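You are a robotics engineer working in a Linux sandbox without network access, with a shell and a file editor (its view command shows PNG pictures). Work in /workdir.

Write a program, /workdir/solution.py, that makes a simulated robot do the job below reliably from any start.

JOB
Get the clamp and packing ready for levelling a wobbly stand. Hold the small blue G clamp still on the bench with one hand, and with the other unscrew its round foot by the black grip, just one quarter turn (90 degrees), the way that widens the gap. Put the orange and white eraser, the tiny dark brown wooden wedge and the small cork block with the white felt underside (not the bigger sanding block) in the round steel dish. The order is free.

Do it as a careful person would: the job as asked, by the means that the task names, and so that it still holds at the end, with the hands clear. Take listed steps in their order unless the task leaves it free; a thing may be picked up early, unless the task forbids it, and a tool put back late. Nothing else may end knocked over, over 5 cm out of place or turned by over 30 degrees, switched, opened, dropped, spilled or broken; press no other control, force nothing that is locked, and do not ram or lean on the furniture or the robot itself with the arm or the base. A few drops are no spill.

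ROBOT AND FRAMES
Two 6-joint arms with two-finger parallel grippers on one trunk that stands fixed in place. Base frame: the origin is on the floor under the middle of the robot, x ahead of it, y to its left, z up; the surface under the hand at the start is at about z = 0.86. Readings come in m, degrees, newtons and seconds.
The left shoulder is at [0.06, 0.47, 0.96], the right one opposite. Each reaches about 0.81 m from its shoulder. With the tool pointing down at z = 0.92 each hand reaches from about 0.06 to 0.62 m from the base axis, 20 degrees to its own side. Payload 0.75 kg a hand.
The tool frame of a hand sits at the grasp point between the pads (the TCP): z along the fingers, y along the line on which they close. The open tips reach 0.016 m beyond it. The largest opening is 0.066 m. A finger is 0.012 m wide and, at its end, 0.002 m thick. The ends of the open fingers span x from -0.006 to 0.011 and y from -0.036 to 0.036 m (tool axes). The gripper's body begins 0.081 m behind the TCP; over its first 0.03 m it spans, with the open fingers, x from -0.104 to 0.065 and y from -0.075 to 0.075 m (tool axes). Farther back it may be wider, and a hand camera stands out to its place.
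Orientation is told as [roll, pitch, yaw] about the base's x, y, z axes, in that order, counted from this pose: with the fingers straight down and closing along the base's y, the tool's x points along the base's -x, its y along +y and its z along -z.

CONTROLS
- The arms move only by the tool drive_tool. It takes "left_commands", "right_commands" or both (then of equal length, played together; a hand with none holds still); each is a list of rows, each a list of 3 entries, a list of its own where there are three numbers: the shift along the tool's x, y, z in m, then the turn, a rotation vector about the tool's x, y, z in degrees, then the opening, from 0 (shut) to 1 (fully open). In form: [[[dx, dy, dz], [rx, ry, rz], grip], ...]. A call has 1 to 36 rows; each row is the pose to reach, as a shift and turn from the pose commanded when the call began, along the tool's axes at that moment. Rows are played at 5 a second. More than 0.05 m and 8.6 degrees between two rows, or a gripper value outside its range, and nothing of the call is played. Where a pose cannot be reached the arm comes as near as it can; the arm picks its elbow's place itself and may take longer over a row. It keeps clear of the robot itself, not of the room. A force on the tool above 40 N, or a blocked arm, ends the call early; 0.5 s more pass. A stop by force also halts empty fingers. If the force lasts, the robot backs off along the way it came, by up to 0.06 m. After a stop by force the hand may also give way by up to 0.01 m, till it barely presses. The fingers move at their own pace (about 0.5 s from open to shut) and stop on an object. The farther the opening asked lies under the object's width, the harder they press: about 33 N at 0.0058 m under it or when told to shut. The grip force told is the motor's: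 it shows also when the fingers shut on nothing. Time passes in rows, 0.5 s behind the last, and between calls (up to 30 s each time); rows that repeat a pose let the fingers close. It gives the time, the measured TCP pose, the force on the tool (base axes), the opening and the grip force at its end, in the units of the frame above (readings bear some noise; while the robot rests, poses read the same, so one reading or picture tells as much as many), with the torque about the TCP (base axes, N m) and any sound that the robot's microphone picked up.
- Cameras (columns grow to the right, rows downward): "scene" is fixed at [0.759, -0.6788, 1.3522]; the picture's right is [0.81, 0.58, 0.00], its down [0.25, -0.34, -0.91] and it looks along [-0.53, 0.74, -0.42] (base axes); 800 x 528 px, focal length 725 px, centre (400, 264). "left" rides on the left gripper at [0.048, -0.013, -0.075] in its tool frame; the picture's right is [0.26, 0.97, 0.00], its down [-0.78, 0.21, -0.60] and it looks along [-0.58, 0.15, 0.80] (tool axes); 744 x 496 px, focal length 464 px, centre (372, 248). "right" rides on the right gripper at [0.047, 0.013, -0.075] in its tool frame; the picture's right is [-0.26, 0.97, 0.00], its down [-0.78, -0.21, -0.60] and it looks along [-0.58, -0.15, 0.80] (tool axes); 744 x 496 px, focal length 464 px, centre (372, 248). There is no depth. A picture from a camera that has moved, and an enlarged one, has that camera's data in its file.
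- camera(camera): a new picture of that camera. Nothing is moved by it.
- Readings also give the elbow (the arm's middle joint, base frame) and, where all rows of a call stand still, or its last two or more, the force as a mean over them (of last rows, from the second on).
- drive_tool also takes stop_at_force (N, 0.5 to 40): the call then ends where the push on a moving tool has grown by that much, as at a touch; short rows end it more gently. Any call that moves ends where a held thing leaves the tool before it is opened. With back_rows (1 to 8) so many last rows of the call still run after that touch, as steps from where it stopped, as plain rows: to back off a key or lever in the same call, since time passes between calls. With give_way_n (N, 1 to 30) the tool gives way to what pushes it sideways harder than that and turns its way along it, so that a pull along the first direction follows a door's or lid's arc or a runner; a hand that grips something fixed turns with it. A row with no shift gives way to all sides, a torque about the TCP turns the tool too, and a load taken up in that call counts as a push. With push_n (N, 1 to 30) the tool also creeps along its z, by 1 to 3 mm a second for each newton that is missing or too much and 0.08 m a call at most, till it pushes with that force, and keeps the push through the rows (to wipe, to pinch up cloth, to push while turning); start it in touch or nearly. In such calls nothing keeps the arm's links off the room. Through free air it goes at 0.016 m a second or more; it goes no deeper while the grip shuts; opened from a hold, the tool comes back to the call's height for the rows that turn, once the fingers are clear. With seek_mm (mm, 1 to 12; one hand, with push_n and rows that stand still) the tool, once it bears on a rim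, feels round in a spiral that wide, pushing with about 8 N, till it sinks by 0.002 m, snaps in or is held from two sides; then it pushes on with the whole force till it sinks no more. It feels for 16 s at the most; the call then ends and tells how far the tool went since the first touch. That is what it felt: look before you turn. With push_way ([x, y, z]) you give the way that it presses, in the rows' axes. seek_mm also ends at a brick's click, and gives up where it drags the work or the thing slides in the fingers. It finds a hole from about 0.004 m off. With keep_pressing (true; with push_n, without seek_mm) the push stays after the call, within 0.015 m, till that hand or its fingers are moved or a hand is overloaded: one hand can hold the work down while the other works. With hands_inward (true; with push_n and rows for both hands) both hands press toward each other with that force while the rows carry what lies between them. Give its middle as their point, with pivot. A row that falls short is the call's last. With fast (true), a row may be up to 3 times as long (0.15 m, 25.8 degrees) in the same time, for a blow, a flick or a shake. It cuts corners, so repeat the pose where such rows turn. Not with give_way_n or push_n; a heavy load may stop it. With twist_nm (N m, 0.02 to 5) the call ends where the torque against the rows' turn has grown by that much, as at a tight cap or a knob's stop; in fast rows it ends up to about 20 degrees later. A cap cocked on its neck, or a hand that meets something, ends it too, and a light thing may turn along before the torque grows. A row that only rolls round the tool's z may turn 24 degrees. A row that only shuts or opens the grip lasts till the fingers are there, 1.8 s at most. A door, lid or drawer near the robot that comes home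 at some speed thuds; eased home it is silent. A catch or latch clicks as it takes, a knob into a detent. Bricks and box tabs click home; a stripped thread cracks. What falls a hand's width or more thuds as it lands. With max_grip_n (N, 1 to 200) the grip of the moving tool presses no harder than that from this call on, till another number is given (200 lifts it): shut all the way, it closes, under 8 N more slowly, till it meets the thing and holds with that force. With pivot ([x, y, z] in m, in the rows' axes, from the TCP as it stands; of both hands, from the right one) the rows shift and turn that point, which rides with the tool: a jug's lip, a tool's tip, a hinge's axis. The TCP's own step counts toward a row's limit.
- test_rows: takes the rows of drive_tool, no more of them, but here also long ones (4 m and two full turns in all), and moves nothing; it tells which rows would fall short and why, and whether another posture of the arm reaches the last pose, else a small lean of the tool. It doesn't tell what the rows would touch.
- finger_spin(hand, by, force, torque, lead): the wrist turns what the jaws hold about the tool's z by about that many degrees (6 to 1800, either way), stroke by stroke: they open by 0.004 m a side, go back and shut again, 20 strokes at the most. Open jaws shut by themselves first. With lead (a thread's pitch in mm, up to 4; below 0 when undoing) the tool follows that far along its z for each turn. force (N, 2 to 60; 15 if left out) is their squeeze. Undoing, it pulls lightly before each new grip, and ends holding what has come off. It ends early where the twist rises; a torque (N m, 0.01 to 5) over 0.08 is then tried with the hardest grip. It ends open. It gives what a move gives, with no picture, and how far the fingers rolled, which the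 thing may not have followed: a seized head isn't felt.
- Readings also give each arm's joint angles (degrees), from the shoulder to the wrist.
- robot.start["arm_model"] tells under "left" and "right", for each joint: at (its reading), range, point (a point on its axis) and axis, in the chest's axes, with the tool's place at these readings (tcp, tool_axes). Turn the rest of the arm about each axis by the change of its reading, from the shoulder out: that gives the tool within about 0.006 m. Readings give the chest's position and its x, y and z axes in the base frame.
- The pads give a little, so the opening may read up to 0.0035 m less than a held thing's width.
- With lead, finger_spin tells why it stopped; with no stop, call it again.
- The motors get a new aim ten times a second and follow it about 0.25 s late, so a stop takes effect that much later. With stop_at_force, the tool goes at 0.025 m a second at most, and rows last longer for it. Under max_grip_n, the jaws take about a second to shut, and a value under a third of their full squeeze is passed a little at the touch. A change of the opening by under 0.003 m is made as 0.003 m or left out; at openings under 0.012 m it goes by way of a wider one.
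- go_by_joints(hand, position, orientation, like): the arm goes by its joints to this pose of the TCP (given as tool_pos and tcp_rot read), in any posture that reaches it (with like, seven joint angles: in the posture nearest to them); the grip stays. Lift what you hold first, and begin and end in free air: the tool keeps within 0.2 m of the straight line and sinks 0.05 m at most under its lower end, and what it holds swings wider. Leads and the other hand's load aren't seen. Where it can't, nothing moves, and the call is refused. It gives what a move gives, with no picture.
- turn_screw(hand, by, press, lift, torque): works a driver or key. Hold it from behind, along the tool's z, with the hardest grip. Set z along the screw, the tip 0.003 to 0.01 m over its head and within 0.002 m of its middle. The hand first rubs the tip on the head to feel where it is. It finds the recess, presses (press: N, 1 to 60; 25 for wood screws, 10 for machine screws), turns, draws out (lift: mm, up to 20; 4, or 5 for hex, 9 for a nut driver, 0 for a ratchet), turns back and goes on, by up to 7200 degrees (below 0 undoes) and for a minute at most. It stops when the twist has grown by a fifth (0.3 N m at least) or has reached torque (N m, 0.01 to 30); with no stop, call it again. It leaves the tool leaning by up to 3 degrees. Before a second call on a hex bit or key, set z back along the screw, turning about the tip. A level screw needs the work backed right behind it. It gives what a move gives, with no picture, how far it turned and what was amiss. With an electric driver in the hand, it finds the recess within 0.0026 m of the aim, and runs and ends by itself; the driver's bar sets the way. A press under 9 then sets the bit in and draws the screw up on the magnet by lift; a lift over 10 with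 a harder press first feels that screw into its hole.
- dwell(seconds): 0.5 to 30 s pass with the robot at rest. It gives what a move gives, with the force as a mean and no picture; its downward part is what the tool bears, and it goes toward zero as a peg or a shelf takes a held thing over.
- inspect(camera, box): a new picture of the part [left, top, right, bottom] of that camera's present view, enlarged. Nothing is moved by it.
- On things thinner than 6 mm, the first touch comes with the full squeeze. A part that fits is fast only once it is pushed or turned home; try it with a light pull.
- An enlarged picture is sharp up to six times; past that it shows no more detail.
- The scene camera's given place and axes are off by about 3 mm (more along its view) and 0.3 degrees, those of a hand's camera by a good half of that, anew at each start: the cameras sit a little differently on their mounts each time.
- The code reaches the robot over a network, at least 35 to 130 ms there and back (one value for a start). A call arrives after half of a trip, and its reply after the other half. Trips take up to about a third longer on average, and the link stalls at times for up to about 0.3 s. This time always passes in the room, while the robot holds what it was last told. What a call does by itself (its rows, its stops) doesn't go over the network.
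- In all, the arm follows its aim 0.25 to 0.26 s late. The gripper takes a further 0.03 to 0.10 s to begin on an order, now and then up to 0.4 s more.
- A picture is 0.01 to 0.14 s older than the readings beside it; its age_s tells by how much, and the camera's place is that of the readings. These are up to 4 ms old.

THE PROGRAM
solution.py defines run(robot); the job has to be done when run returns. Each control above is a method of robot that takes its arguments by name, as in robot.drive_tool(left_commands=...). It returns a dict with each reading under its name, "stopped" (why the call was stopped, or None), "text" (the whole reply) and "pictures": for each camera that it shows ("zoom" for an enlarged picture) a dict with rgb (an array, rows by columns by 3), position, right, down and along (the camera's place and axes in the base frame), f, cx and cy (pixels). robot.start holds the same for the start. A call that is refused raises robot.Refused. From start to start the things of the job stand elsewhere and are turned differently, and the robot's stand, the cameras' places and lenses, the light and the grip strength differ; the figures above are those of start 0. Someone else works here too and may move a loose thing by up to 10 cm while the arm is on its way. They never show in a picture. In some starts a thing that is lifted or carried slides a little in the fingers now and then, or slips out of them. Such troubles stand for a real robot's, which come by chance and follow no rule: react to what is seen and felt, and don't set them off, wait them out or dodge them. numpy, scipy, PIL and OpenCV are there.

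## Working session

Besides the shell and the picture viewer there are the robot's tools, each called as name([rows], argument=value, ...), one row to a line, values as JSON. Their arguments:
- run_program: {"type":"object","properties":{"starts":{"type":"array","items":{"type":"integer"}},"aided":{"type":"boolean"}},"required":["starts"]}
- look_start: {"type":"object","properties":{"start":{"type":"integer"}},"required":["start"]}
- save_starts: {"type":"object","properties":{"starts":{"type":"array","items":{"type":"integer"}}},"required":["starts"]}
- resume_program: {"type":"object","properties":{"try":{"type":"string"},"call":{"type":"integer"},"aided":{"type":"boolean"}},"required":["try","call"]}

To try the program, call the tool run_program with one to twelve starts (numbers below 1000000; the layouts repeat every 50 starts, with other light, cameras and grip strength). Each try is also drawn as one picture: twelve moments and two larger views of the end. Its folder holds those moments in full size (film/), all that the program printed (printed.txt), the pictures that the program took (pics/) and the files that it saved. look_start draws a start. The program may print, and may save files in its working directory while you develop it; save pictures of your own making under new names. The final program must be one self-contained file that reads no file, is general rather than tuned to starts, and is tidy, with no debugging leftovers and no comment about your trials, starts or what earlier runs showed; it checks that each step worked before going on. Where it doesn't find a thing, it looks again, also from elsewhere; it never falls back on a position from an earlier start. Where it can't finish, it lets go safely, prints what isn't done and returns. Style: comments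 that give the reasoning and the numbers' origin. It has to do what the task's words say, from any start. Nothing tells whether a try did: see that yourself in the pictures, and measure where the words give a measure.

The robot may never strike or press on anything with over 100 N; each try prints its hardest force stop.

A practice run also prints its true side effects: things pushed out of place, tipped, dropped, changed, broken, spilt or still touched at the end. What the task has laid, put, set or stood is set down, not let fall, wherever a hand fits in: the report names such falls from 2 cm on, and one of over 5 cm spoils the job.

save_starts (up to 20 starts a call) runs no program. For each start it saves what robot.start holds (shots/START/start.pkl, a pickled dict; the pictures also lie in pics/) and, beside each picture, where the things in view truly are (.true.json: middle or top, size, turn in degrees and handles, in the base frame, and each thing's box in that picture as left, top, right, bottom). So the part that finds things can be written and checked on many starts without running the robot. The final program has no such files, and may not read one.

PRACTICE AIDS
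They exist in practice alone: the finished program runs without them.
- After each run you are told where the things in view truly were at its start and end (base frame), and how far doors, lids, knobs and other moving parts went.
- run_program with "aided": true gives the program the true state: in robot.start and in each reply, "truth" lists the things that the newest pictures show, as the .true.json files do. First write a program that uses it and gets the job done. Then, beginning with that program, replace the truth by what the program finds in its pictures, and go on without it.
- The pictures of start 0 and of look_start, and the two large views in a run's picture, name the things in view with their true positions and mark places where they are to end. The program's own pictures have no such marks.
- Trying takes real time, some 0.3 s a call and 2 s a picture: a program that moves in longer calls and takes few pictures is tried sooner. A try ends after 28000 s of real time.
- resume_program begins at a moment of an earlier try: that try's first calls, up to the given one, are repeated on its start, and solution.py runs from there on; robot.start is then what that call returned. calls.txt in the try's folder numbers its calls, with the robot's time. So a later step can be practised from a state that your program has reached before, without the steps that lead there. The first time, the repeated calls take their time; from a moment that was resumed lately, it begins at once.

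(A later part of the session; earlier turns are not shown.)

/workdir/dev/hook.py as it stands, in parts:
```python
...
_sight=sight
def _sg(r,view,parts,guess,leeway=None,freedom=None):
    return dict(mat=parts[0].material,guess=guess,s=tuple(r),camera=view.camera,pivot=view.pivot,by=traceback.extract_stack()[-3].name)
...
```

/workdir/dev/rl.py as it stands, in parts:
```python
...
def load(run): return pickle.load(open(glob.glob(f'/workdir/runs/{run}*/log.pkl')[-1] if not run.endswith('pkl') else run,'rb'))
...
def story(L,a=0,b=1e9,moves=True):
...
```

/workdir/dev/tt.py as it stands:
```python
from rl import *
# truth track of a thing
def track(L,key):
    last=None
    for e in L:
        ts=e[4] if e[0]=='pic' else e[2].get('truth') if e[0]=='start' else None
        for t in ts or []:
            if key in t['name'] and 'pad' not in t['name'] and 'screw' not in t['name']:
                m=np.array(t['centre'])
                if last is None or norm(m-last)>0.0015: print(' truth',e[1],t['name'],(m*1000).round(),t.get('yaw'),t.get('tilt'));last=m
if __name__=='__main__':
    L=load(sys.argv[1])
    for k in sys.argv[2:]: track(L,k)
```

run_program(starts=[6,7,10,12,16,22,23,24,25,26], aided=true)

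```text
start 6: the program ran to its end; ended at 27 s after 12 calls; force stops 0; side effects: none; picture: runs/013_start6/film.png
truly, at the start (base frame, m): small G clamp middle [0.415, 0.012, 0.872], turned -90.0 degrees; small G clamp screw middle [0.39, -0.084, 0.872], turned to 0.0 degrees (shut -4320.0, open 2880.0); eraser middle [0.571, 0.155, 0.866], turned 90.0 degrees; steel parts dish middle [0.55, -0.01, 0.881], turned -90.0 degrees; mahogany wedge middle [0.489, 0.22, 0.87], turned 58.0 degrees; felt-faced cork rubbing block middle [0.296, -0.053, 0.876], turned 58.0 degrees; small G clamp pad middle [0.39, 0.011, 0.872], slid to 0.0 (shut -0.036, open 0.024); maple headstock veneer middle [0.595, -0.22, 0.861], turned -93.0 degrees; middle bench drawer middle [0.453, -0.2, 0.731], slid to 0.0 (shut 0.0, open 0.34)
truly, at the end (base frame, m): small G clamp middle [0.415, 0.012, 0.872], turned -90.0 degrees; small G clamp screw middle [0.39, -0.084, 0.872], turned to 0.0 degrees (shut -4320.0, open 2880.0); eraser middle [0.571, 0.155, 0.866], turned 90.0 degrees; steel parts dish middle [0.55, -0.01, 0.881], turned -90.0 degrees; mahogany wedge middle [0.489, 0.22, 0.87], turned 58.0 degrees; felt-faced cork rubbing block middle [0.296, -0.053, 0.876], turned 58.0 degrees; sponge middle [0.69, 0.01, 0.876]; small G clamp pad middle [0.39, 0.011, 0.872], slid to 0.0 (shut -0.036, open 0.024); build card middle [0.81, -0.01, 0.86], turned -87.0 degrees; caliper slider middle [0.584, -0.589, 0.867], slid to -0.0 (shut 0.0, open 0.11); rubber stamp middle [0.81, -0.13, 0.898], turned -66.0 degrees; glue brush middle [0.7, -0.179, 0.867], turned -77.0 degrees; cavity cover template middle [0.545, -0.65, 0.862], turned -90.0 degrees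; maple headstock veneer middle [0.595, -0.22, 0.861], turned -93.0 degrees; vernier caliper middle [0.562, -0.642, 0.866], turned -106.0 degrees; slotted rosewood fingerboard middle [0.31, 0.55, 0.863], turned -90.0 degrees
truly, parts that move: small G clamp screw turns from -4320 (shut) to 2880 (open) degrees: 0 at the start, 0 to 0 on the way, 0 at the end; small G clamp pad slides from -36 (shut) to 24 (open) mm: 0 at the start, 0 to 0 on the way, 0 at the end; middle bench drawer slides from 0 (shut) to 340 (open) mm: 0 at the start, 0 to 0 on the way, 0 at the end; caliper slider slides from 0 (shut) to 110 (open) mm: -0 at the start, -0 to -0 on the way, -0 at the end
12 CRASH lution.py", line 1409, in <lambda>
    steps = [lambda: step(*things)] + [self.recover] * 3
                     ~~~~^^^^^^^^^
  File "solution.py", line 1329, in pack
    held = self.pick(arm, thing, grasp)
  File "solution.py", line 1296, in pick
    self.approach(arm, thing, grasp.tool, grasp.opening)
    ~~~~~~~~~~~~~^^^^^^^^^^^^^^^^^^^^^^^^^^^^^^^^^^^^^^^
  File "solution.py", line 1184, in approach
    self.align(arm, thing)
    ~~~~~~~~~~^^^^^^^^^^^^
  File "solution.py", line 1164, in align
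    sighting = self.locate(view, thing, known=True)
  File "solution.py", line 1082, in locate
    rival = sight(view, thing.shape.parts, shifted(thing.pose, shift), reach=reach)
  File "solution.py", line 1470, in g
    r=f(*a,**k);LOG.append((name,SPY.n,what(r,*a,**k)));return r
                                       ~~~~^^^^^^^^^^
TypeError: _sg() got an unexpected keyword argument 'reach'

calls 12 sim 27 real 59

start 7: the program ran to its end; ended at 29 s after 12 calls; force stops 0; side effects: none; picture: runs/013_start7/film.png
truly, at the start (base frame, m): small G clamp middle [0.415, 0.012, 0.872], turned -90.0 degrees; small G clamp screw middle [0.39, -0.084, 0.872], turned to 0.0 degrees (shut -4320.0, open 2880.0); eraser middle [0.584, 0.238, 0.866], turned 70.0 degrees; steel parts dish middle [0.55, -0.01, 0.881], turned -90.0 degrees; mahogany wedge middle [0.458, 0.279, 0.87], turned 95.0 degrees; felt-faced cork rubbing block middle [0.354, -0.302, 0.876], turned -9.0 degrees; small G clamp pad middle [0.39, 0.011, 0.872], slid to 0.0 (shut -0.036, open 0.024); maple headstock veneer middle [0.595, -0.22, 0.861], turned -93.0 degrees; middle bench drawer middle [0.453, -0.2, 0.731], slid to 0.0 (shut 0.0, open 0.34)
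truly, at the end (base frame, m): small G clamp middle [0.415, 0.012, 0.872], turned -90.0 degrees; small G clamp screw middle [0.39, -0.084, 0.872], turned to 0.0 degrees (shut -4320.0, open 2880.0); eraser middle [0.584, 0.238, 0.866], turned 70.0 degrees; steel parts dish middle [0.55, -0.01, 0.881], turned -90.0 degrees; mahogany wedge middle [0.458, 0.279, 0.87], turned 95.0 degrees; felt-faced cork rubbing block middle [0.354, -0.302, 0.876], turned -9.0 degrees; sanding block middle [0.7, 0.25, 0.875], turned -63.0 degrees; black pickup bobbin middle [0.67, 0.38, 0.867], turned -74.0 degrees; mahogany block middle [0.6, 0.51, 0.872], turned -116.0 degrees; open wax tin middle [0.805, 0.15, 0.872], turned -104.0 degrees; sponge middle [0.69, 0.01, 0.876]; small G clamp pad middle [0.39, 0.011, 0.872], slid to 0.0 (shut -0.036, open 0.024); build card middle [0.81, -0.01, 0.86], turned -87.0 degrees; slotted rosewood fingerboard middle [0.31, 0.55, 0.863], turned -90.0 degrees; caliper slider middle [0.584, -0.589, 0.867], slid to -0.0 (shut 0.0, open 0.11); maple headstock veneer middle [0.595, -0.22, 0.861], turned -93.0 degrees
truly, parts that move: small G clamp screw turns from -4320 (shut) to 2880 (open) degrees: 0 at the start, 0 to 0 on the way, 0 at the end; small G clamp pad slides from -36 (shut) to 24 (open) mm: 0 at the start, 0 to 0 on the way, 0 at the end; middle bench drawer slides from 0 (shut) to 340 (open) mm: 0 at the start, 0 to 0 on the way, 0 at the end; caliper slider slides from 0 (shut) to 110 (open) mm: -0 at the start, -0 to -0 on the way, -0 at the end
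12 CRASH lution.py", line 1409, in <lambda>
    steps = [lambda: step(*things)] + [self.recover] * 3
                     ~~~~^^^^^^^^^
  File "solution.py", line 1329, in pack
    held = self.pick(arm, thing, grasp)
  File "solution.py", line 1296, in pick
    self.approach(arm, thing, grasp.tool, grasp.opening)
    ~~~~~~~~~~~~~^^^^^^^^^^^^^^^^^^^^^^^^^^^^^^^^^^^^^^^
  File "solution.py", line 1184, in approach
    self.align(arm, thing)
    ~~~~~~~~~~^^^^^^^^^^^^
  File "solution.py", line 1164, in align
    sighting = self.locate(view, thing, known=True)
  File "solution.py", line 1082, in locate
    rival = sight(view, thing.shape.parts, shifted(thing.pose, shift), reach=reach)
  File "solution.py", line 1470, in g
    r=f(*a,**k);LOG.append((name,SPY.n,what(r,*a,**k)));return r
                                       ~~~~^^^^^^^^^^
TypeError: _sg() got an unexpected keyword argument 'reach'

calls 12 sim 29 real 57

start 10: the program ran to its end; ended at 22 s after 9 calls; force stops 0; side effects: none; picture: runs/013_start10/film.png
truly, at the start (base frame, m): small G clamp middle [0.415, 0.012, 0.872], turned -90.0 degrees; small G clamp screw middle [0.39, -0.084, 0.872], turned to 0.0 degrees (shut -4320.0, open 2880.0); eraser middle [0.574, 0.152, 0.866], turned -127.0 degrees; steel parts dish middle [0.548, -0.019, 0.881], turned 179.0 degrees; mahogany wedge middle [0.32, 0.205, 0.87], turned -72.0 degrees; felt-faced cork rubbing block middle [0.342, -0.278, 0.876], turned 61.0 degrees; small G clamp pad middle [0.39, 0.011, 0.872], slid to 0.0 (shut -0.036, open 0.024); maple headstock veneer middle [0.595, -0.22, 0.861], turned -93.0 degrees
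truly, at the end (base frame, m): small G clamp middle [0.415, 0.012, 0.872], turned -90.0 degrees; small G clamp screw middle [0.39, -0.084, 0.872], turned to 0.0 degrees (shut -4320.0, open 2880.0); eraser middle [0.574, 0.152, 0.866], turned -127.0 degrees; steel parts dish middle [0.545, 0.046, 0.881], turned 177.0 degrees; mahogany wedge middle [0.32, 0.205, 0.87], turned -72.0 degrees; felt-faced cork rubbing block middle [0.342, -0.278, 0.876], turned 61.0 degrees; small G clamp pad middle [0.39, 0.011, 0.872], slid to 0.0 (shut -0.036, open 0.024); sponge middle [0.69, 0.01, 0.876]; maple headstock veneer middle [0.595, -0.22, 0.861], turned -93.0 degrees; glue brush middle [0.7, -0.179, 0.867], turned -77.0 degrees; build card middle [0.81, -0.01, 0.86], turned -87.0 degrees; sanding block middle [0.7, 0.25, 0.875], turned -63.0 degrees; rubber stamp middle [0.81, -0.13, 0.898], turned -66.0 degrees; open wax tin middle [0.805, 0.15, 0.872], turned -104.0 degrees; cavity cover template middle [0.545, -0.65, 0.862], turned -90.0 degrees; ink pad middle [0.825, -0.25, 0.868], turned -96.0 degrees
truly, parts that move: small G clamp screw turns from -4320 (shut) to 2880 (open) degrees: 0 at the start, 0 to 0 on the way, 0 at the end; small G clamp pad slides from -36 (shut) to 24 (open) mm: 0 at the start, 0 to 0 on the way, 0 at the end; caliper slider slides from 0 (shut) to 110 (open) mm: -0 at the start, -0 to -0 on the way, -0 at the end
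9 CRASH                                    ~~~~~~~~~~~~^^^^^^^^^^^^^^^^^^
  File "solution.py", line 1412, in attempt
    action()
    ~~~~~~^^
  File "solution.py", line 1409, in <lambda>
    steps = [lambda: step(*things)] + [self.recover] * 3
                     ~~~~^^^^^^^^^
  File "solution.py", line 1322, in pack
    for inside, score, where in self.contents(self.align(arm, self.dish)):
                                              ~~~~~~~~~~^^^^^^^^^^^^^^^^
  File "solution.py", line 1164, in align
    sighting = self.locate(view, thing, known=True)
  File "solution.py", line 1082, in locate
    rival = sight(view, thing.shape.parts, shifted(thing.pose, shift), reach=reach)
  File "solution.py", line 1470, in g
    r=f(*a,**k);LOG.append((name,SPY.n,what(r,*a,**k)));return r
                                       ~~~~^^^^^^^^^^
TypeError: _sg() got an unexpected keyword argument 'reach'

calls 9 sim 22 real 45

start 12: the program ran to its end; ended at 225 s after 139 calls; force stops 14, the hardest at 40 N; side effects: none; picture: runs/013_start12/film.png
truly, at the start (base frame, m): small G clamp middle [0.42, 0.095, 0.872], turned -93.0 degrees; small G clamp screw middle [0.39, 0.0, 0.872], turned to 0.0 degrees (shut -4320.0, open 2880.0); eraser middle [0.682, 0.204, 0.866], turned 165.0 degrees; steel parts dish middle [0.55, 0.09, 0.881], turned -90.0 degrees; mahogany wedge middle [0.414, 0.321, 0.87], turned 33.0 degrees; felt-faced cork rubbing block middle [0.286, -0.045, 0.876], turned -159.0 degrees; small G clamp pad middle [0.395, 0.095, 0.872], slid to 0.0 (shut -0.036, open 0.024); maple headstock veneer middle [0.595, -0.12, 0.861], turned -93.0 degrees; middle bench drawer middle [0.453, -0.1, 0.731], slid to 0.0 (shut 0.0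, open 0.34)
truly, at the end (base frame, m): small G clamp middle [0.42, 0.095, 0.872], turned -93.0 degrees; small G clamp screw middle [0.39, 0.0, 0.872], turned to 0.0 degrees (shut -4320.0, open 2880.0); eraser middle [0.554, 0.055, 0.88], turned -178.0 degrees; steel parts dish middle [0.55, 0.09, 0.881], turned -90.0 degrees; mahogany wedge middle [0.587, 0.101, 0.884], turned -59.0 degrees; felt-faced cork rubbing block middle [0.286, -0.045, 0.876], turned -159.0 degrees; small G clamp pad middle [0.395, 0.095, 0.872], slid to 0.0 (shut -0.036, open 0.024); maple headstock veneer middle [0.595, -0.12, 0.861], turned -93.0 degrees; sponge middle [0.69, 0.11, 0.876]; glue brush middle [0.7, -0.08, 0.867], turned -77.0 degrees; slotted rosewood fingerboard middle [0.31, 0.65, 0.863], turned -90.0 degrees; rubber stamp middle [0.81, -0.03, 0.898], turned -66.0 degrees; build card middle [0.81, 0.09, 0.86], turned -87.0 degrees; ink pad middle [0.825, -0.15, 0.868], turned -96.0 degrees; sanding block middle [0.7, 0.35, 0.875], turned -63.0 degrees; open wax tin middle [0.805, 0.25, 0.872], turned -104.0 degrees
truly, parts that move: small G clamp screw turns from -4320 (shut) to 2880 (open) degrees: 0 at the start, 0 to 0 on the way, 0 at the end; small G clamp pad slides from -36 (shut) to 24 (open) mm: 0 at the start, 0 to 0 on the way, 0 at the end; middle bench drawer slides from 0 (shut) to 340 (open) mm: 0 at the start, 0 to 0 on the way, 0 at the end; caliper slider slides from 0 (shut) to 110 (open) mm: -0 at the start, -0 to -0 on the way, -0 at the end; winder speed dial turns from 0 (shut) to 180 (open) degrees: 0 at the start, 0 to 0 on the way, 0 at the end; counter reset key slides from 0 (shut) to 2 (open) mm: -0 at the start, -0 to -0 on the way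, -0 at the end
52 the left arm was stopped in row 1 (left hand): the force on the tool passed its limit at 40 N (the readings are from after the stop); the commanded pose is now the measured one
98 the left arm was stopped in row 2 (left hand): the force on the tool passed its limit at 40 N (the readings are from after the stop); the commanded pose is now the measured one
139 CRASH                                    ~~~~~~~~~~~~^^^^^^^^^^^^^^^^^^
  File "solution.py", line 1412, in attempt
    action()
    ~~~~~~^^
  File "solution.py", line 1409, in <lambda>
    steps = [lambda: step(*things)] + [self.recover] * 3
                     ~~~~^^^^^^^^^
  File "solution.py", line 1322, in pack
    for inside, score, where in self.contents(self.align(arm, self.dish)):
                                              ~~~~~~~~~~^^^^^^^^^^^^^^^^
  File "solution.py", line 1164, in align
    sighting = self.locate(view, thing, known=True)
  File "solution.py", line 1082, in locate
    rival = sight(view, thing.shape.parts, shifted(thing.pose, shift), reach=reach)
  File "solution.py", line 1470, in g
    r=f(*a,**k);LOG.append((name,SPY.n,what(r,*a,**k)));return r
                                       ~~~~^^^^^^^^^^
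TypeError: _sg() got an unexpected keyword argument 'reach'

calls 139 sim 225 real 346

start 16: the program ran to its end; ended at 104 s after 55 calls; force stops 0; side effects: none; picture: runs/013_start16/film.png
truly, at the start (base frame, m): small G clamp middle [0.415, 0.012, 0.872], turned -90.0 degrees; small G clamp screw middle [0.39, -0.084, 0.872], turned to 0.0 degrees (shut -4320.0, open 2880.0); eraser middle [0.597, 0.246, 0.866], turned -70.0 degrees; steel parts dish middle [0.542, 0.001, 0.881], turned -3.0 degrees; mahogany wedge middle [0.461, 0.135, 0.87], turned 35.0 degrees; felt-faced cork rubbing block middle [0.297, -0.23, 0.876], turned 169.0 degrees; small G clamp pad middle [0.39, 0.011, 0.872], slid to 0.0 (shut -0.036, open 0.024); maple headstock veneer middle [0.595, -0.22, 0.861], turned -93.0 degrees; middle bench drawer middle [0.453, -0.2, 0.731], slid to 0.0 (shut 0.0, open 0.34)
truly, at the end (base frame, m): small G clamp middle [0.415, 0.012, 0.872], turned -90.0 degrees; small G clamp screw middle [0.39, -0.084, 0.872], turned to 0.0 degrees (shut -4320.0, open 2880.0); eraser middle [0.537, -0.038, 0.88], turned -5.0 degrees; steel parts dish middle [0.542, 0.001, 0.881], turned -3.0 degrees; mahogany wedge middle [0.578, 0.004, 0.884], turned -84.0 degrees; felt-faced cork rubbing block middle [0.297, -0.23, 0.876], turned 169.0 degrees; sanding block middle [0.7, 0.25, 0.875], turned -63.0 degrees; black pickup bobbin middle [0.67, 0.38, 0.867], turned -74.0 degrees; cream pickup bobbin middle [0.72, 0.375, 0.867], turned -111.0 degrees; mahogany block middle [0.6, 0.51, 0.872], turned -116.0 degrees; open wax tin middle [0.805, 0.15, 0.872], turned -104.0 degrees; sponge middle [0.69, 0.01, 0.876]; blue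 wire spool middle [0.85, 0.44, 0.89], turned -90.0 degrees; counter reset key middle [0.919, 0.275, 0.92], slid to -0.0 (shut 0.0, open 0.002); winder speed dial middle [0.909, 0.205, 0.91], turned to 0.0 degrees (shut 0.0, open 180.0); small G clamp pad middle [0.39, 0.011, 0.872], slid to 0.0 (shut -0.036, open 0.024)
truly, parts that move: small G clamp screw turns from -4320 (shut) to 2880 (open) degrees: 0 at the start, 0 to 0 on the way, 0 at the end; small G clamp pad slides from -36 (shut) to 24 (open) mm: 0 at the start, 0 to 0 on the way, 0 at the end; middle bench drawer slides from 0 (shut) to 340 (open) mm: 0 at the start, 0 to 0 on the way, 0 at the end; caliper slider slides from 0 (shut) to 110 (open) mm: -0 at the start, -0 to -0 on the way, -0 at the end; winder speed dial turns from 0 (shut) to 180 (open) degrees: 0 at the start, 0 to 0 on the way, 0 at the end; glue pot dial turns from 0 (shut) to 180 (open) degrees: 0 at the start, 0 to 0 on the way, 0 at the end; counter reset key slides from 0 (shut) to 2 (open) mm: -0 at the start, -0 to -0 on the way, -0 at the end
55 CRASH                                                 ~~~~~~~~~~~~^^^^^^^^^^^^^^^^^^
  File "solution.py", line 1412, in attempt
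    action()
    ~~~~~~^^
  File "solution.py", line 1409, in <lambda>
    steps = [lambda: step(*things)] + [self.recover] * 3
                     ~~~~^^^^^^^^^
  File "solution.py", line 1311, in pack
    self.find(thing)
    ~~~~~~~~~^^^^^^^
  File "solution.py", line 1151, in find
    view = self.look_over(arm or self.nearer(thing), thing)
  File "solution.py", line 1117, in look_over
    sighting = self.locate(view, thing)
  File "solution.py", line 1082, in locate
    rival = sight(view, thing.shape.parts, shifted(thing.pose, shift), reach=reach)
  File "solution.py", line 1470, in g
    r=f(*a,**k);LOG.append((name,SPY.n,what(r,*a,**k)));return r
                                       ~~~~^^^^^^^^^^
TypeError: _sg() got an unexpected keyword argument 'reach'

calls 55 sim 104 real 181

start 22: the program ran to its end; ended at 125 s after 67 calls; force stops 0; side effects: none; picture: runs/013_start22/film.png
truly, at the start (base frame, m): small G clamp middle [0.465, 0.062, 0.872], turned -90.0 degrees; small G clamp screw middle [0.44, -0.034, 0.872], turned to 0.0 degrees (shut -4320.0, open 2880.0); eraser middle [0.612, 0.259, 0.866], turned 106.0 degrees; steel parts dish middle [0.593, 0.033, 0.881], turned 1.0 degrees; mahogany wedge middle [0.525, 0.198, 0.87], turned 24.0 degrees; felt-faced cork rubbing block middle [0.327, -0.047, 0.876], turned 156.0 degrees; small G clamp pad middle [0.44, 0.061, 0.872], slid to 0.0 (shut -0.036, open 0.024); middle bench drawer middle [0.503, -0.15, 0.731], slid to 0.0 (shut 0.0, open 0.34); maple headstock veneer middle [0.645, -0.17, 0.861], turned -93.0 degrees
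truly, at the end (base frame, m): small G clamp middle [0.465, 0.062, 0.872], turned -90.0 degrees; small G clamp screw middle [0.44, -0.034, 0.872], turned to 0.0 degrees (shut -4320.0, open 2880.0); eraser middle [0.594, 0.002, 0.88], turned 176.0 degrees; steel parts dish middle [0.593, 0.033, 0.881], turned 1.0 degrees; mahogany wedge middle [0.635, 0.042, 0.884], turned -81.0 degrees; felt-faced cork rubbing block middle [0.354, 0.023, 0.876], turned 151.0 degrees; small G clamp pad middle [0.44, 0.061, 0.872], slid to 0.0 (shut -0.036, open 0.024); middle bench drawer middle [0.503, -0.15, 0.731], slid to 0.0 (shut 0.0, open 0.34); slotted rosewood fingerboard middle [0.36, 0.6, 0.863], turned -90.0 degrees; maple headstock veneer middle [0.645, -0.17, 0.861], turned -93.0 degrees
truly, parts that move: small G clamp screw turns from -4320 (shut) to 2880 (open) degrees: 0 at the start, 0 to 0 on the way, 0 at the end; small G clamp pad slides from -36 (shut) to 24 (open) mm: 0 at the start, 0 to 0 on the way, 0 at the end; middle bench drawer slides from 0 (shut) to 340 (open) mm: 0 at the start, 0 to 0 on the way, 0 at the end; caliper slider slides from 0 (shut) to 110 (open) mm: -0 at the start, -0 to -0 on the way, -0 at the end; winder speed dial turns from 0 (shut) to 180 (open) degrees: 0 at the start, 0 to 0 on the way, 0 at the end; glue pot dial turns from 0 (shut) to 180 (open) degrees: 0 at the start, 0 to 0 on the way, 0 at the end
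67 CRASH n <lambda>
    steps = [lambda: step(*things)] + [self.recover] * 3
                     ~~~~^^^^^^^^^
  File "solution.py", line 1329, in pack
    held = self.pick(arm, thing, grasp)
  File "solution.py", line 1296, in pick
    self.approach(arm, thing, grasp.tool, grasp.opening)
    ~~~~~~~~~~~~~^^^^^^^^^^^^^^^^^^^^^^^^^^^^^^^^^^^^^^^
  File "solution.py", line 1187, in approach
    self.align(arm, thing, again=True)
    ~~~~~~~~~~^^^^^^^^^^^^^^^^^^^^^^^^
  File "solution.py", line 1164, in align
    sighting = self.locate(view, thing, known=True)
  File "solution.py", line 1082, in locate
    rival = sight(view, thing.shape.parts, shifted(thing.pose, shift), reach=reach)
  File "solution.py", line 1470, in g
    r=f(*a,**k);LOG.append((name,SPY.n,what(r,*a,**k)));return r
                                       ~~~~^^^^^^^^^^
TypeError: _sg() got an unexpected keyword argument 'reach'

calls 67 sim 125 real 188

start 23: the program ran to its end; ended at 97 s after 57 calls; force stops 0; side effects: none; picture: runs/013_start23/film.png
truly, at the start (base frame, m): small G clamp middle [0.395, 0.064, 0.872], turned -53.0 degrees; small G clamp screw middle [0.432, -0.027, 0.872], turned to 0.0 degrees (shut -4320.0, open 2880.0); eraser middle [0.585, 0.285, 0.866], turned -14.0 degrees; steel parts dish middle [0.55, 0.04, 0.881], turned -90.0 degrees; mahogany wedge middle [0.436, 0.201, 0.87], turned -158.0 degrees; felt-faced cork rubbing block middle [0.353, -0.245, 0.876], turned 15.0 degrees; small G clamp pad middle [0.375, 0.049, 0.872], slid to 0.0 (shut -0.036, open 0.024); maple headstock veneer middle [0.595, -0.17, 0.861], turned -93.0 degrees
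truly, at the end (base frame, m): small G clamp middle [0.395, 0.064, 0.872], turned -53.0 degrees; small G clamp screw middle [0.432, -0.027, 0.872], turned to 0.0 degrees (shut -4320.0, open 2880.0); eraser middle [0.585, 0.046, 0.88], turned -80.0 degrees; steel parts dish middle [0.55, 0.04, 0.881], turned -90.0 degrees; mahogany wedge middle [0.547, -0.002, 0.884], turned 160.0 degrees; felt-faced cork rubbing block middle [0.353, -0.245, 0.876], turned 15.0 degrees; sanding block middle [0.7, 0.3, 0.875], turned -63.0 degrees; black pickup bobbin middle [0.67, 0.43, 0.867], turned -74.0 degrees; cream pickup bobbin middle [0.72, 0.425, 0.867], turned -111.0 degrees; open wax tin middle [0.805, 0.2, 0.872], turned -104.0 degrees; sponge middle [0.69, 0.06, 0.876]; winder speed dial middle [0.909, 0.255, 0.91], turned to 0.0 degrees (shut 0.0, open 180.0); counter reset key middle [0.919, 0.325, 0.92], slid to -0.0 (shut 0.0, open 0.002); small G clamp pad middle [0.375, 0.049, 0.872], slid to 0.0 (shut -0.036, open 0.024); build card middle [0.81, 0.04, 0.86], turned -87.0 degrees; cavity cover template middle [0.545, -0.6, 0.862], turned -90.0 degrees
truly, parts that move: small G clamp screw turns from -4320 (shut) to 2880 (open) degrees: 0 at the start, 0 to 0 on the way, 0 at the end; small G clamp pad slides from -36 (shut) to 24 (open) mm: 0 at the start, 0 to 0 on the way, 0 at the end; caliper slider slides from 0 (shut) to 110 (open) mm: -0 at the start, -0 to -0 on the way, -0 at the end; winder speed dial turns from 0 (shut) to 180 (open) degrees: 0 at the start, 0 to 0 on the way, 0 at the end; counter reset key slides from 0 (shut) to 2 (open) mm: -0 at the start, -0 to -0 on the way, -0 at the end; glue pot dial turns from 0 (shut) to 180 (open) degrees: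 0 at the start, 0 to 0 on the way, 0 at the end
57 CRASH                                                 ~~~~~~~~~~~~^^^^^^^^^^^^^^^^^^
  File "solution.py", line 1412, in attempt
    action()
    ~~~~~~^^
  File "solution.py", line 1409, in <lambda>
    steps = [lambda: step(*things)] + [self.recover] * 3
                     ~~~~^^^^^^^^^
  File "solution.py", line 1311, in pack
    self.find(thing)
    ~~~~~~~~~^^^^^^^
  File "solution.py", line 1151, in find
    view = self.look_over(arm or self.nearer(thing), thing)
  File "solution.py", line 1117, in look_over
    sighting = self.locate(view, thing)
  File "solution.py", line 1082, in locate
    rival = sight(view, thing.shape.parts, shifted(thing.pose, shift), reach=reach)
  File "solution.py", line 1470, in g
    r=f(*a,**k);LOG.append((name,SPY.n,what(r,*a,**k)));return r
                                       ~~~~^^^^^^^^^^
TypeError: _sg() got an unexpected keyword argument 'reach'

calls 57 sim 97 real 175

start 24: the program ran to its end; ended at 158 s after 85 calls; force stops 0; side effects: none; picture: runs/013_start24/film.png
truly, at the start (base frame, m): small G clamp middle [0.415, 0.062, 0.872], turned -90.0 degrees; small G clamp screw middle [0.39, -0.034, 0.872], turned to 0.0 degrees (shut -4320.0, open 2880.0); eraser middle [0.576, 0.222, 0.866], turned 173.0 degrees; steel parts dish middle [0.552, 0.056, 0.881], turned 179.0 degrees; mahogany wedge middle [0.469, 0.366, 0.87], turned -147.0 degrees; felt-faced cork rubbing block middle [0.463, -0.146, 0.876], turned 104.0 degrees; small G clamp pad middle [0.39, 0.061, 0.872], slid to 0.0 (shut -0.036, open 0.024); maple headstock veneer middle [0.595, -0.17, 0.861], turned -93.0 degrees
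truly, at the end (base frame, m): small G clamp middle [0.415, 0.062, 0.872], turned -90.0 degrees; small G clamp screw middle [0.39, -0.034, 0.872], turned to 0.0 degrees (shut -4320.0, open 2880.0); eraser middle [0.553, 0.016, 0.88], turned -179.0 degrees; steel parts dish middle [0.552, 0.056, 0.881], turned 179.0 degrees; mahogany wedge middle [0.58, 0.075, 0.884], turned 97.0 degrees; felt-faced cork rubbing block middle [0.536, 0.056, 0.89], turned 12.0 degrees; small G clamp pad middle [0.39, 0.061, 0.872], slid to 0.0 (shut -0.036, open 0.024); sponge middle [0.69, 0.06, 0.876]; maple headstock veneer middle [0.595, -0.17, 0.861], turned -93.0 degrees; caliper slider middle [0.584, -0.539, 0.867], slid to -0.0 (shut 0.0, open 0.11); cavity cover template middle [0.544, -0.6, 0.862], turned -90.0 degrees; sanding block middle [0.7, 0.3, 0.875], turned -63.0 degrees; vernier caliper middle [0.562, -0.592, 0.866], turned -106.0 degrees; glue brush middle [0.7, -0.13, 0.867], turned -77.0 degrees
truly, parts that move: small G clamp screw turns from -4320 (shut) to 2880 (open) degrees: 0 at the start, 0 to 0 on the way, 0 at the end; small G clamp pad slides from -36 (shut) to 24 (open) mm: 0 at the start, 0 to 0 on the way, 0 at the end; caliper slider slides from 0 (shut) to 110 (open) mm: -0 at the start, -0 to -0 on the way, -0 at the end; winder speed dial turns from 0 (shut) to 180 (open) degrees: 0 at the start, 0 to 0 on the way, 0 at the end; counter reset key slides from 0 (shut) to 2 (open) mm: -0 at the start, -0 to -0 on the way, -0 at the end; glue pot dial turns from 0 (shut) to 180 (open) degrees: 0 at the start, 0 to 0 on the way, 0 at the end
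85 CRASH lution.py", line 1409, in <lambda>
    steps = [lambda: step(*things)] + [self.recover] * 3
                     ~~~~^^^^^^^^^
  File "solution.py", line 1377, in unscrew
    stroke = self.hold_clamp()
  File "solution.py", line 1360, in hold_clamp
    self.approach(arm, clamp, grasp.tool, grasp.opening)
    ~~~~~~~~~~~~~^^^^^^^^^^^^^^^^^^^^^^^^^^^^^^^^^^^^^^^
  File "solution.py", line 1184, in approach
    self.align(arm, thing)
    ~~~~~~~~~~^^^^^^^^^^^^
  File "solution.py", line 1164, in align
    sighting = self.locate(view, thing, known=True)
  File "solution.py", line 1082, in locate
    rival = sight(view, thing.shape.parts, shifted(thing.pose, shift), reach=reach)
  File "solution.py", line 1470, in g
    r=f(*a,**k);LOG.append((name,SPY.n,what(r,*a,**k)));return r
                                       ~~~~^^^^^^^^^^
TypeError: _sg() got an unexpected keyword argument 'reach'

calls 85 sim 158 real 239

start 25: the program ran to its end; ended at 145 s after 86 calls; force stops 0; side effects: none; picture: runs/013_start25/film.png
truly, at the start (base frame, m): small G clamp middle [0.415, 0.012, 0.872], turned -90.0 degrees; small G clamp screw middle [0.39, -0.084, 0.872], turned to 0.0 degrees (shut -4320.0, open 2880.0); eraser middle [0.607, 0.169, 0.866], turned 50.0 degrees; steel parts dish middle [0.55, -0.01, 0.881], turned -90.0 degrees; mahogany wedge middle [0.418, 0.387, 0.87], turned 131.0 degrees; felt-faced cork rubbing block middle [0.477, -0.242, 0.876], turned -152.0 degrees; small G clamp pad middle [0.39, 0.011, 0.872], slid to 0.0 (shut -0.036, open 0.024); maple headstock veneer middle [0.595, -0.22, 0.861], turned -93.0 degrees; middle bench drawer middle [0.453, -0.2, 0.731], slid to 0.0 (shut 0.0, open 0.34)
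truly, at the end (base frame, m): small G clamp middle [0.415, 0.012, 0.872], turned -90.0 degrees; small G clamp screw middle [0.39, -0.084, 0.872], turned to 0.0 degrees (shut -4320.0, open 2880.0); eraser middle [0.539, 0.008, 0.88], turned -28.0 degrees; steel parts dish middle [0.55, -0.01, 0.881], turned -90.0 degrees; mahogany wedge middle [0.547, -0.033, 0.884], turned 132.0 degrees; felt-faced cork rubbing block middle [0.477, -0.242, 0.876], turned -152.0 degrees; small G clamp pad middle [0.39, 0.011, 0.872], slid to 0.0 (shut -0.036, open 0.024); maple headstock veneer middle [0.595, -0.22, 0.861], turned -93.0 degrees; sponge middle [0.69, 0.01, 0.876]; slotted rosewood fingerboard middle [0.31, 0.55, 0.863], turned -90.0 degrees; glue brush middle [0.7, -0.18, 0.867], turned -77.0 degrees; rubber stamp middle [0.81, -0.13, 0.898], turned -66.0 degrees; build card middle [0.81, -0.01, 0.86], turned -87.0 degrees; sanding block middle [0.7, 0.25, 0.875], turned -63.0 degrees; open wax tin middle [0.805, 0.15, 0.872], turned -104.0 degrees; ink pad middle [0.825, -0.25, 0.868], turned -96.0 degrees
truly, parts that move: small G clamp screw turns from -4320 (shut) to 2880 (open) degrees: 0 at the start, 0 to 0 on the way, 0 at the end; small G clamp pad slides from -36 (shut) to 24 (open) mm: 0 at the start, 0 to 0 on the way, 0 at the end; middle bench drawer slides from 0 (shut) to 340 (open) mm: 0 at the start, 0 to 0 on the way, 0 at the end; caliper slider slides from 0 (shut) to 110 (open) mm: -0 at the start, -0 to -0 on the way, -0 at the end; winder speed dial turns from 0 (shut) to 180 (open) degrees: 0 at the start, 0 to 0 on the way, 0 at the end
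21 the fingers didn't shut squarely on the eraser
86 CRASH                                    ~~~~~~~~~~~~^^^^^^^^^^^^^^^^^^
  File "solution.py", line 1412, in attempt
    action()
    ~~~~~~^^
  File "solution.py", line 1409, in <lambda>
    steps = [lambda: step(*things)] + [self.recover] * 3
                     ~~~~^^^^^^^^^
  File "solution.py", line 1322, in pack
    for inside, score, where in self.contents(self.align(arm, self.dish)):
                                              ~~~~~~~~~~^^^^^^^^^^^^^^^^
  File "solution.py", line 1164, in align
    sighting = self.locate(view, thing, known=True)
  File "solution.py", line 1082, in locate
    rival = sight(view, thing.shape.parts, shifted(thing.pose, shift), reach=reach)
  File "solution.py", line 1470, in g
    r=f(*a,**k);LOG.append((name,SPY.n,what(r,*a,**k)));return r
                                       ~~~~^^^^^^^^^^
TypeError: _sg() got an unexpected keyword argument 'reach'

calls 86 sim 145 real 227

start 26: the program ran to its end; ended at 66 s after 37 calls; force stops 1, the hardest at 40 N; side effects: none; picture: runs/013_start26/film.png
truly, at the start (base frame, m): small G clamp middle [0.415, -0.038, 0.872], turned -90.0 degrees; small G clamp screw middle [0.39, -0.134, 0.872], turned to 0.0 degrees (shut -4320.0, open 2880.0); eraser middle [0.639, 0.098, 0.866], turned -17.0 degrees; steel parts dish middle [0.55, -0.06, 0.881], turned -90.0 degrees; mahogany wedge middle [0.405, 0.324, 0.87], turned -38.0 degrees; felt-faced cork rubbing block middle [0.315, -0.311, 0.876], turned 21.0 degrees; small G clamp pad middle [0.39, -0.039, 0.872], slid to 0.0 (shut -0.036, open 0.024); maple headstock veneer middle [0.595, -0.27, 0.861], turned -93.0 degrees
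truly, at the end (base frame, m): small G clamp middle [0.415, -0.038, 0.872], turned -90.0 degrees; small G clamp screw middle [0.39, -0.134, 0.872], turned to 0.0 degrees (shut -4320.0, open 2880.0); eraser middle [0.537, -0.086, 0.88], turned -24.0 degrees; steel parts dish middle [0.55, -0.06, 0.881], turned -90.0 degrees; mahogany wedge middle [0.445, 0.245, 0.87], turned -31.0 degrees; felt-faced cork rubbing block middle [0.315, -0.311, 0.876], turned 21.0 degrees; slotted rosewood fingerboard middle [0.31, 0.5, 0.863], turned -90.0 degrees; mahogany block middle [0.6, 0.46, 0.872], turned -116.0 degrees; black pickup bobbin middle [0.67, 0.33, 0.867], turned -74.0 degrees; cream pickup bobbin middle [0.72, 0.325, 0.867], turned -111.0 degrees; sanding block middle [0.7, 0.2, 0.875], turned -63.0 degrees; maple headstock veneer middle [0.595, -0.27, 0.861], turned -93.0 degrees; small G clamp pad middle [0.39, -0.039, 0.872], slid to 0.0 (shut -0.036, open 0.024); caliper slider middle [0.584, -0.639, 0.867], slid to -0.0 (shut 0.0, open 0.11); cavity cover template middle [0.544, -0.7, 0.862], turned -90.0 degrees
truly, parts that move: small G clamp screw turns from -4320 (shut) to 2880 (open) degrees: 0 at the start, 0 to 0 on the way, 0 at the end; small G clamp pad slides from -36 (shut) to 24 (open) mm: 0 at the start, 0 to 0 on the way, 0 at the end; winder speed dial turns from 0 (shut) to 180 (open) degrees: 0 at the start, 0 to 0 on the way, 0 at the end; counter reset key slides from 0 (shut) to 2 (open) mm: -0 at the start, -0 to -0 on the way, -0 at the end; glue pot dial turns from 0 (shut) to 180 (open) degrees: 0 at the start, 0 to 0 on the way, 0 at the end; caliper slider slides from 0 (shut) to 110 (open) mm: -0 at the start, -0 to -0 on the way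, -0 at the end
37 CRASH lution.py", line 1409, in <lambda>
    steps = [lambda: step(*things)] + [self.recover] * 3
                     ~~~~^^^^^^^^^
  File "solution.py", line 1329, in pack
    held = self.pick(arm, thing, grasp)
  File "solution.py", line 1296, in pick
    self.approach(arm, thing, grasp.tool, grasp.opening)
    ~~~~~~~~~~~~~^^^^^^^^^^^^^^^^^^^^^^^^^^^^^^^^^^^^^^^
  File "solution.py", line 1184, in approach
    self.align(arm, thing)
    ~~~~~~~~~~^^^^^^^^^^^^
  File "solution.py", line 1164, in align
    sighting = self.locate(view, thing, known=True)
  File "solution.py", line 1082, in locate
    rival = sight(view, thing.shape.parts, shifted(thing.pose, shift), reach=reach)
  File "solution.py", line 1470, in g
    r=f(*a,**k);LOG.append((name,SPY.n,what(r,*a,**k)));return r
                                       ~~~~^^^^^^^^^^
TypeError: _sg() got an unexpected keyword argument 'reach'

calls 37 sim 66 real 121
```

```bash
cd /workdir/dev && sed -i 's/def _sg(r,view,parts,guess,leeway=None,freedom=None)/def _sg(r,view,parts,guess,*a,**k)/' hook.py && python t_sync.py 013_start12 26 53 | sed 's/stopped in row/STOP/; s/(left hand).*measured one//' | cut -c1-200; python - <<'E'
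from tt import *
L=load('013_start25');track(L,'eraser');story(L,10,22)
E
```

```text
26 l  [-26.  26.  20.] cmd-read [-0.16  0.4  -1.09 -0.07  0.25  0.13]  [ 0.9 -2.7 11.8]  [-19.5, 10.8, -4.1]
27 l  [-27.  27.  24.] cmd-read [0. 0. 0. 0. 0. 0.]  [0. 0. 0.] STOP 3  [-33.1, 16.4, -6.3]
28 l  [-27.  25.  20.] cmd-read [-0.    0.88 -0.31  0.1  -0.23  0.03]  [ 1.5 -0.5 12.9]  [-32.7, 16.5, -7.4]
29 l pack/swing [-45.  31.  31.] cmd-read [-0.07  3.35  0.69  0.26 -0.55 -0.39] [-1  1  1] [-0.4  0.  34.2]  [20.5, -18.6, -0.2]
32 l pack/swing [-45.  31.  31.] cmd-read [ 0.19  3.51  0.84  0.13 -0.92 -0.14] [1 1 1] [ 1.6  1.4 35.5]  [24.8, -24.9, 2.3]
33 l pack/straight [-44.  30.  39.] cmd-read [ 0.02  0.31  0.76 -0.21 -0.57  0.01] [ 1 -1  1] [-1.1  0.1 -0.9]  [7.4, -7.7, 10.3]
34 l  [-44.  31.  39.] cmd-read [ 0.11  0.29  0.49 -0.39 -0.19  0.03]  [-0.8  0.8 -0.1]  [16.8, -17.6, 13.6]
35 l pack/straight [-45.  32.  32.] cmd-read [-0.09  2.78 -1.11 -0.12  0.39  0.26] [-1  1 -1] [ 0.1 -1.7 38.6]  [-3.7, 4.7, -9.7]
36 l hover/swing [-40.  39.  26.] cmd-read [ 0.1   2.37 -0.77 -0.12  0.45  0.33] [1 1 1] [-2.1  2.4 26.3]  [27.6, -24.4, 10.7]
38 l hover/swing [-27.  73.  82.] cmd-read [ 0.23  2.01  0.19 -0.01 -0.14 -0.16] [1 1 1] [-1.3  2.2 11.3]  [16.4, -8.7, 4.5]
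40 l pack/swing [-36.  48.  54.] cmd-read [-0.27  0.19 -1.16  0.22 -0.1  -0.15] [-1 -1 -1] [ 2.6 -4.4  9.5]  [-18.8, 13.8, -3.6]
43 l approach/swing [-14.  60.  76.] cmd-read [ 0.28  2.26  0.27 -0.38  0.31  0.08] [1 1 1] [-1.7  1.1 15.1]  [17.6, -5.8, -0.6]
45 l  [-14.  60.  76.] cmd-read [ 0.05  2.23  0.14 -0.08  0.14 -0.19]  [-0.9  0.3 15.1]  [12.3, -2.9, -2.0]
46 l approach/straight [-17.  61.  87.] cmd-read [-0.21  2.13  0.27 -0.11 -0.41 -0.08] [-1  1  1] [ 1.1 -2.1 13.1]  [17.9, -4.1, -0.4]
48 l approach/straight [-18.  60.  91.] cmd-read [-0.47 -0.17  0.71  0.   -0.84 -0.1 ] [-1 -1  1] [-2.8 -2.1 -4.4]  [11.3, 0.2, 19.8]
49 l approach/settle [-18.  60.  91.] cmd-read [-0.36 -0.21  0.67  0.3  -0.7   0.06] [-1 -1  1] [-2.6 -0.5 -4.6]  [8.5, -0.4, 16.2]
50 l approach/settle [-18.  60.  91.] cmd-read [-0.36 -0.34  0.84  0.08 -0.72  0.67] [-1 -1  1] [-3.9 -0.7 -6. ]  [12.7, -1.2, 20.5]
51 l approach/settle [-18.  60.  92.] cmd-read [-0.32 -0.6   0.89  0.28 -0.53  0.61] [-1 -1  1] [-5.   0.5 -7.9]  [10.5, -1.9, 21.5]
52 l  [-18.  60.  92.] cmd-read [0. 0. 0. 0. 0. 0.]  [0. 0. 0.] STOP 1  [0.3, -0.1, 2.7]
53 l  [-18.  60.  92.] cmd-read [-0.01 -0.08 -0.08 -0.08 -0.07  0.02]  [ 0.5 -0.5 -0.2]  [6.4, -1.9, 4.5]
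 truth 0 eraser [607. 169. 866.] 50.0 0
 truth 26 eraser [621. 158. 866.] 52.0 0
 truth 43 eraser [605. 166. 923.] 52.0 8
 truth 46 eraser [532.  22. 925.] -27.0 8
 truth 55 eraser [539.   7. 880.] -28.0 0
10 scene dish {'merit': 0.83, 'visible': 0.95, 'at': [557.0, 1.0, 860.0]}
11 l approach/swing 17 to [558. 142. 943.] err [ 0.6 -1.4  1.6] 1.0
13 l grip 38.6 -> 39.1 F 0.0 [-2.2, 1.5, 1.5]
14 l approach/straight 4 to [581. 160. 908.] err [-0.6  2.3 -3.3] 0.8
16 l approach/settle 1 to [581. 160. 908.] err [0.8 1.2 1.3] 0.1
17 l approach/straight 4 to [597. 172. 885.] err [ 1.4 -1.9  3.9] 0.6
18 l approach/settle 1 to [597. 172. 885.] err [ 1.8 -1.8  3.5] 0.9
19 l approach/settle 1 to [597. 172. 885.] err [ 0.1  0.4 -1.6] 0.3
20 l approach/settle 1 to [597. 172. 885.] err [-0.5  1.4  0.7] 0.6
21 l grip 0.0 -> 0.0 F 23.1 [25.5, -20.2, -1.7]
21 the fingers didn't shut squarely on the eraser
22 l grip 9.0 -> 10.1 F 0.1 [5.0, -3.0, -5.8]
```

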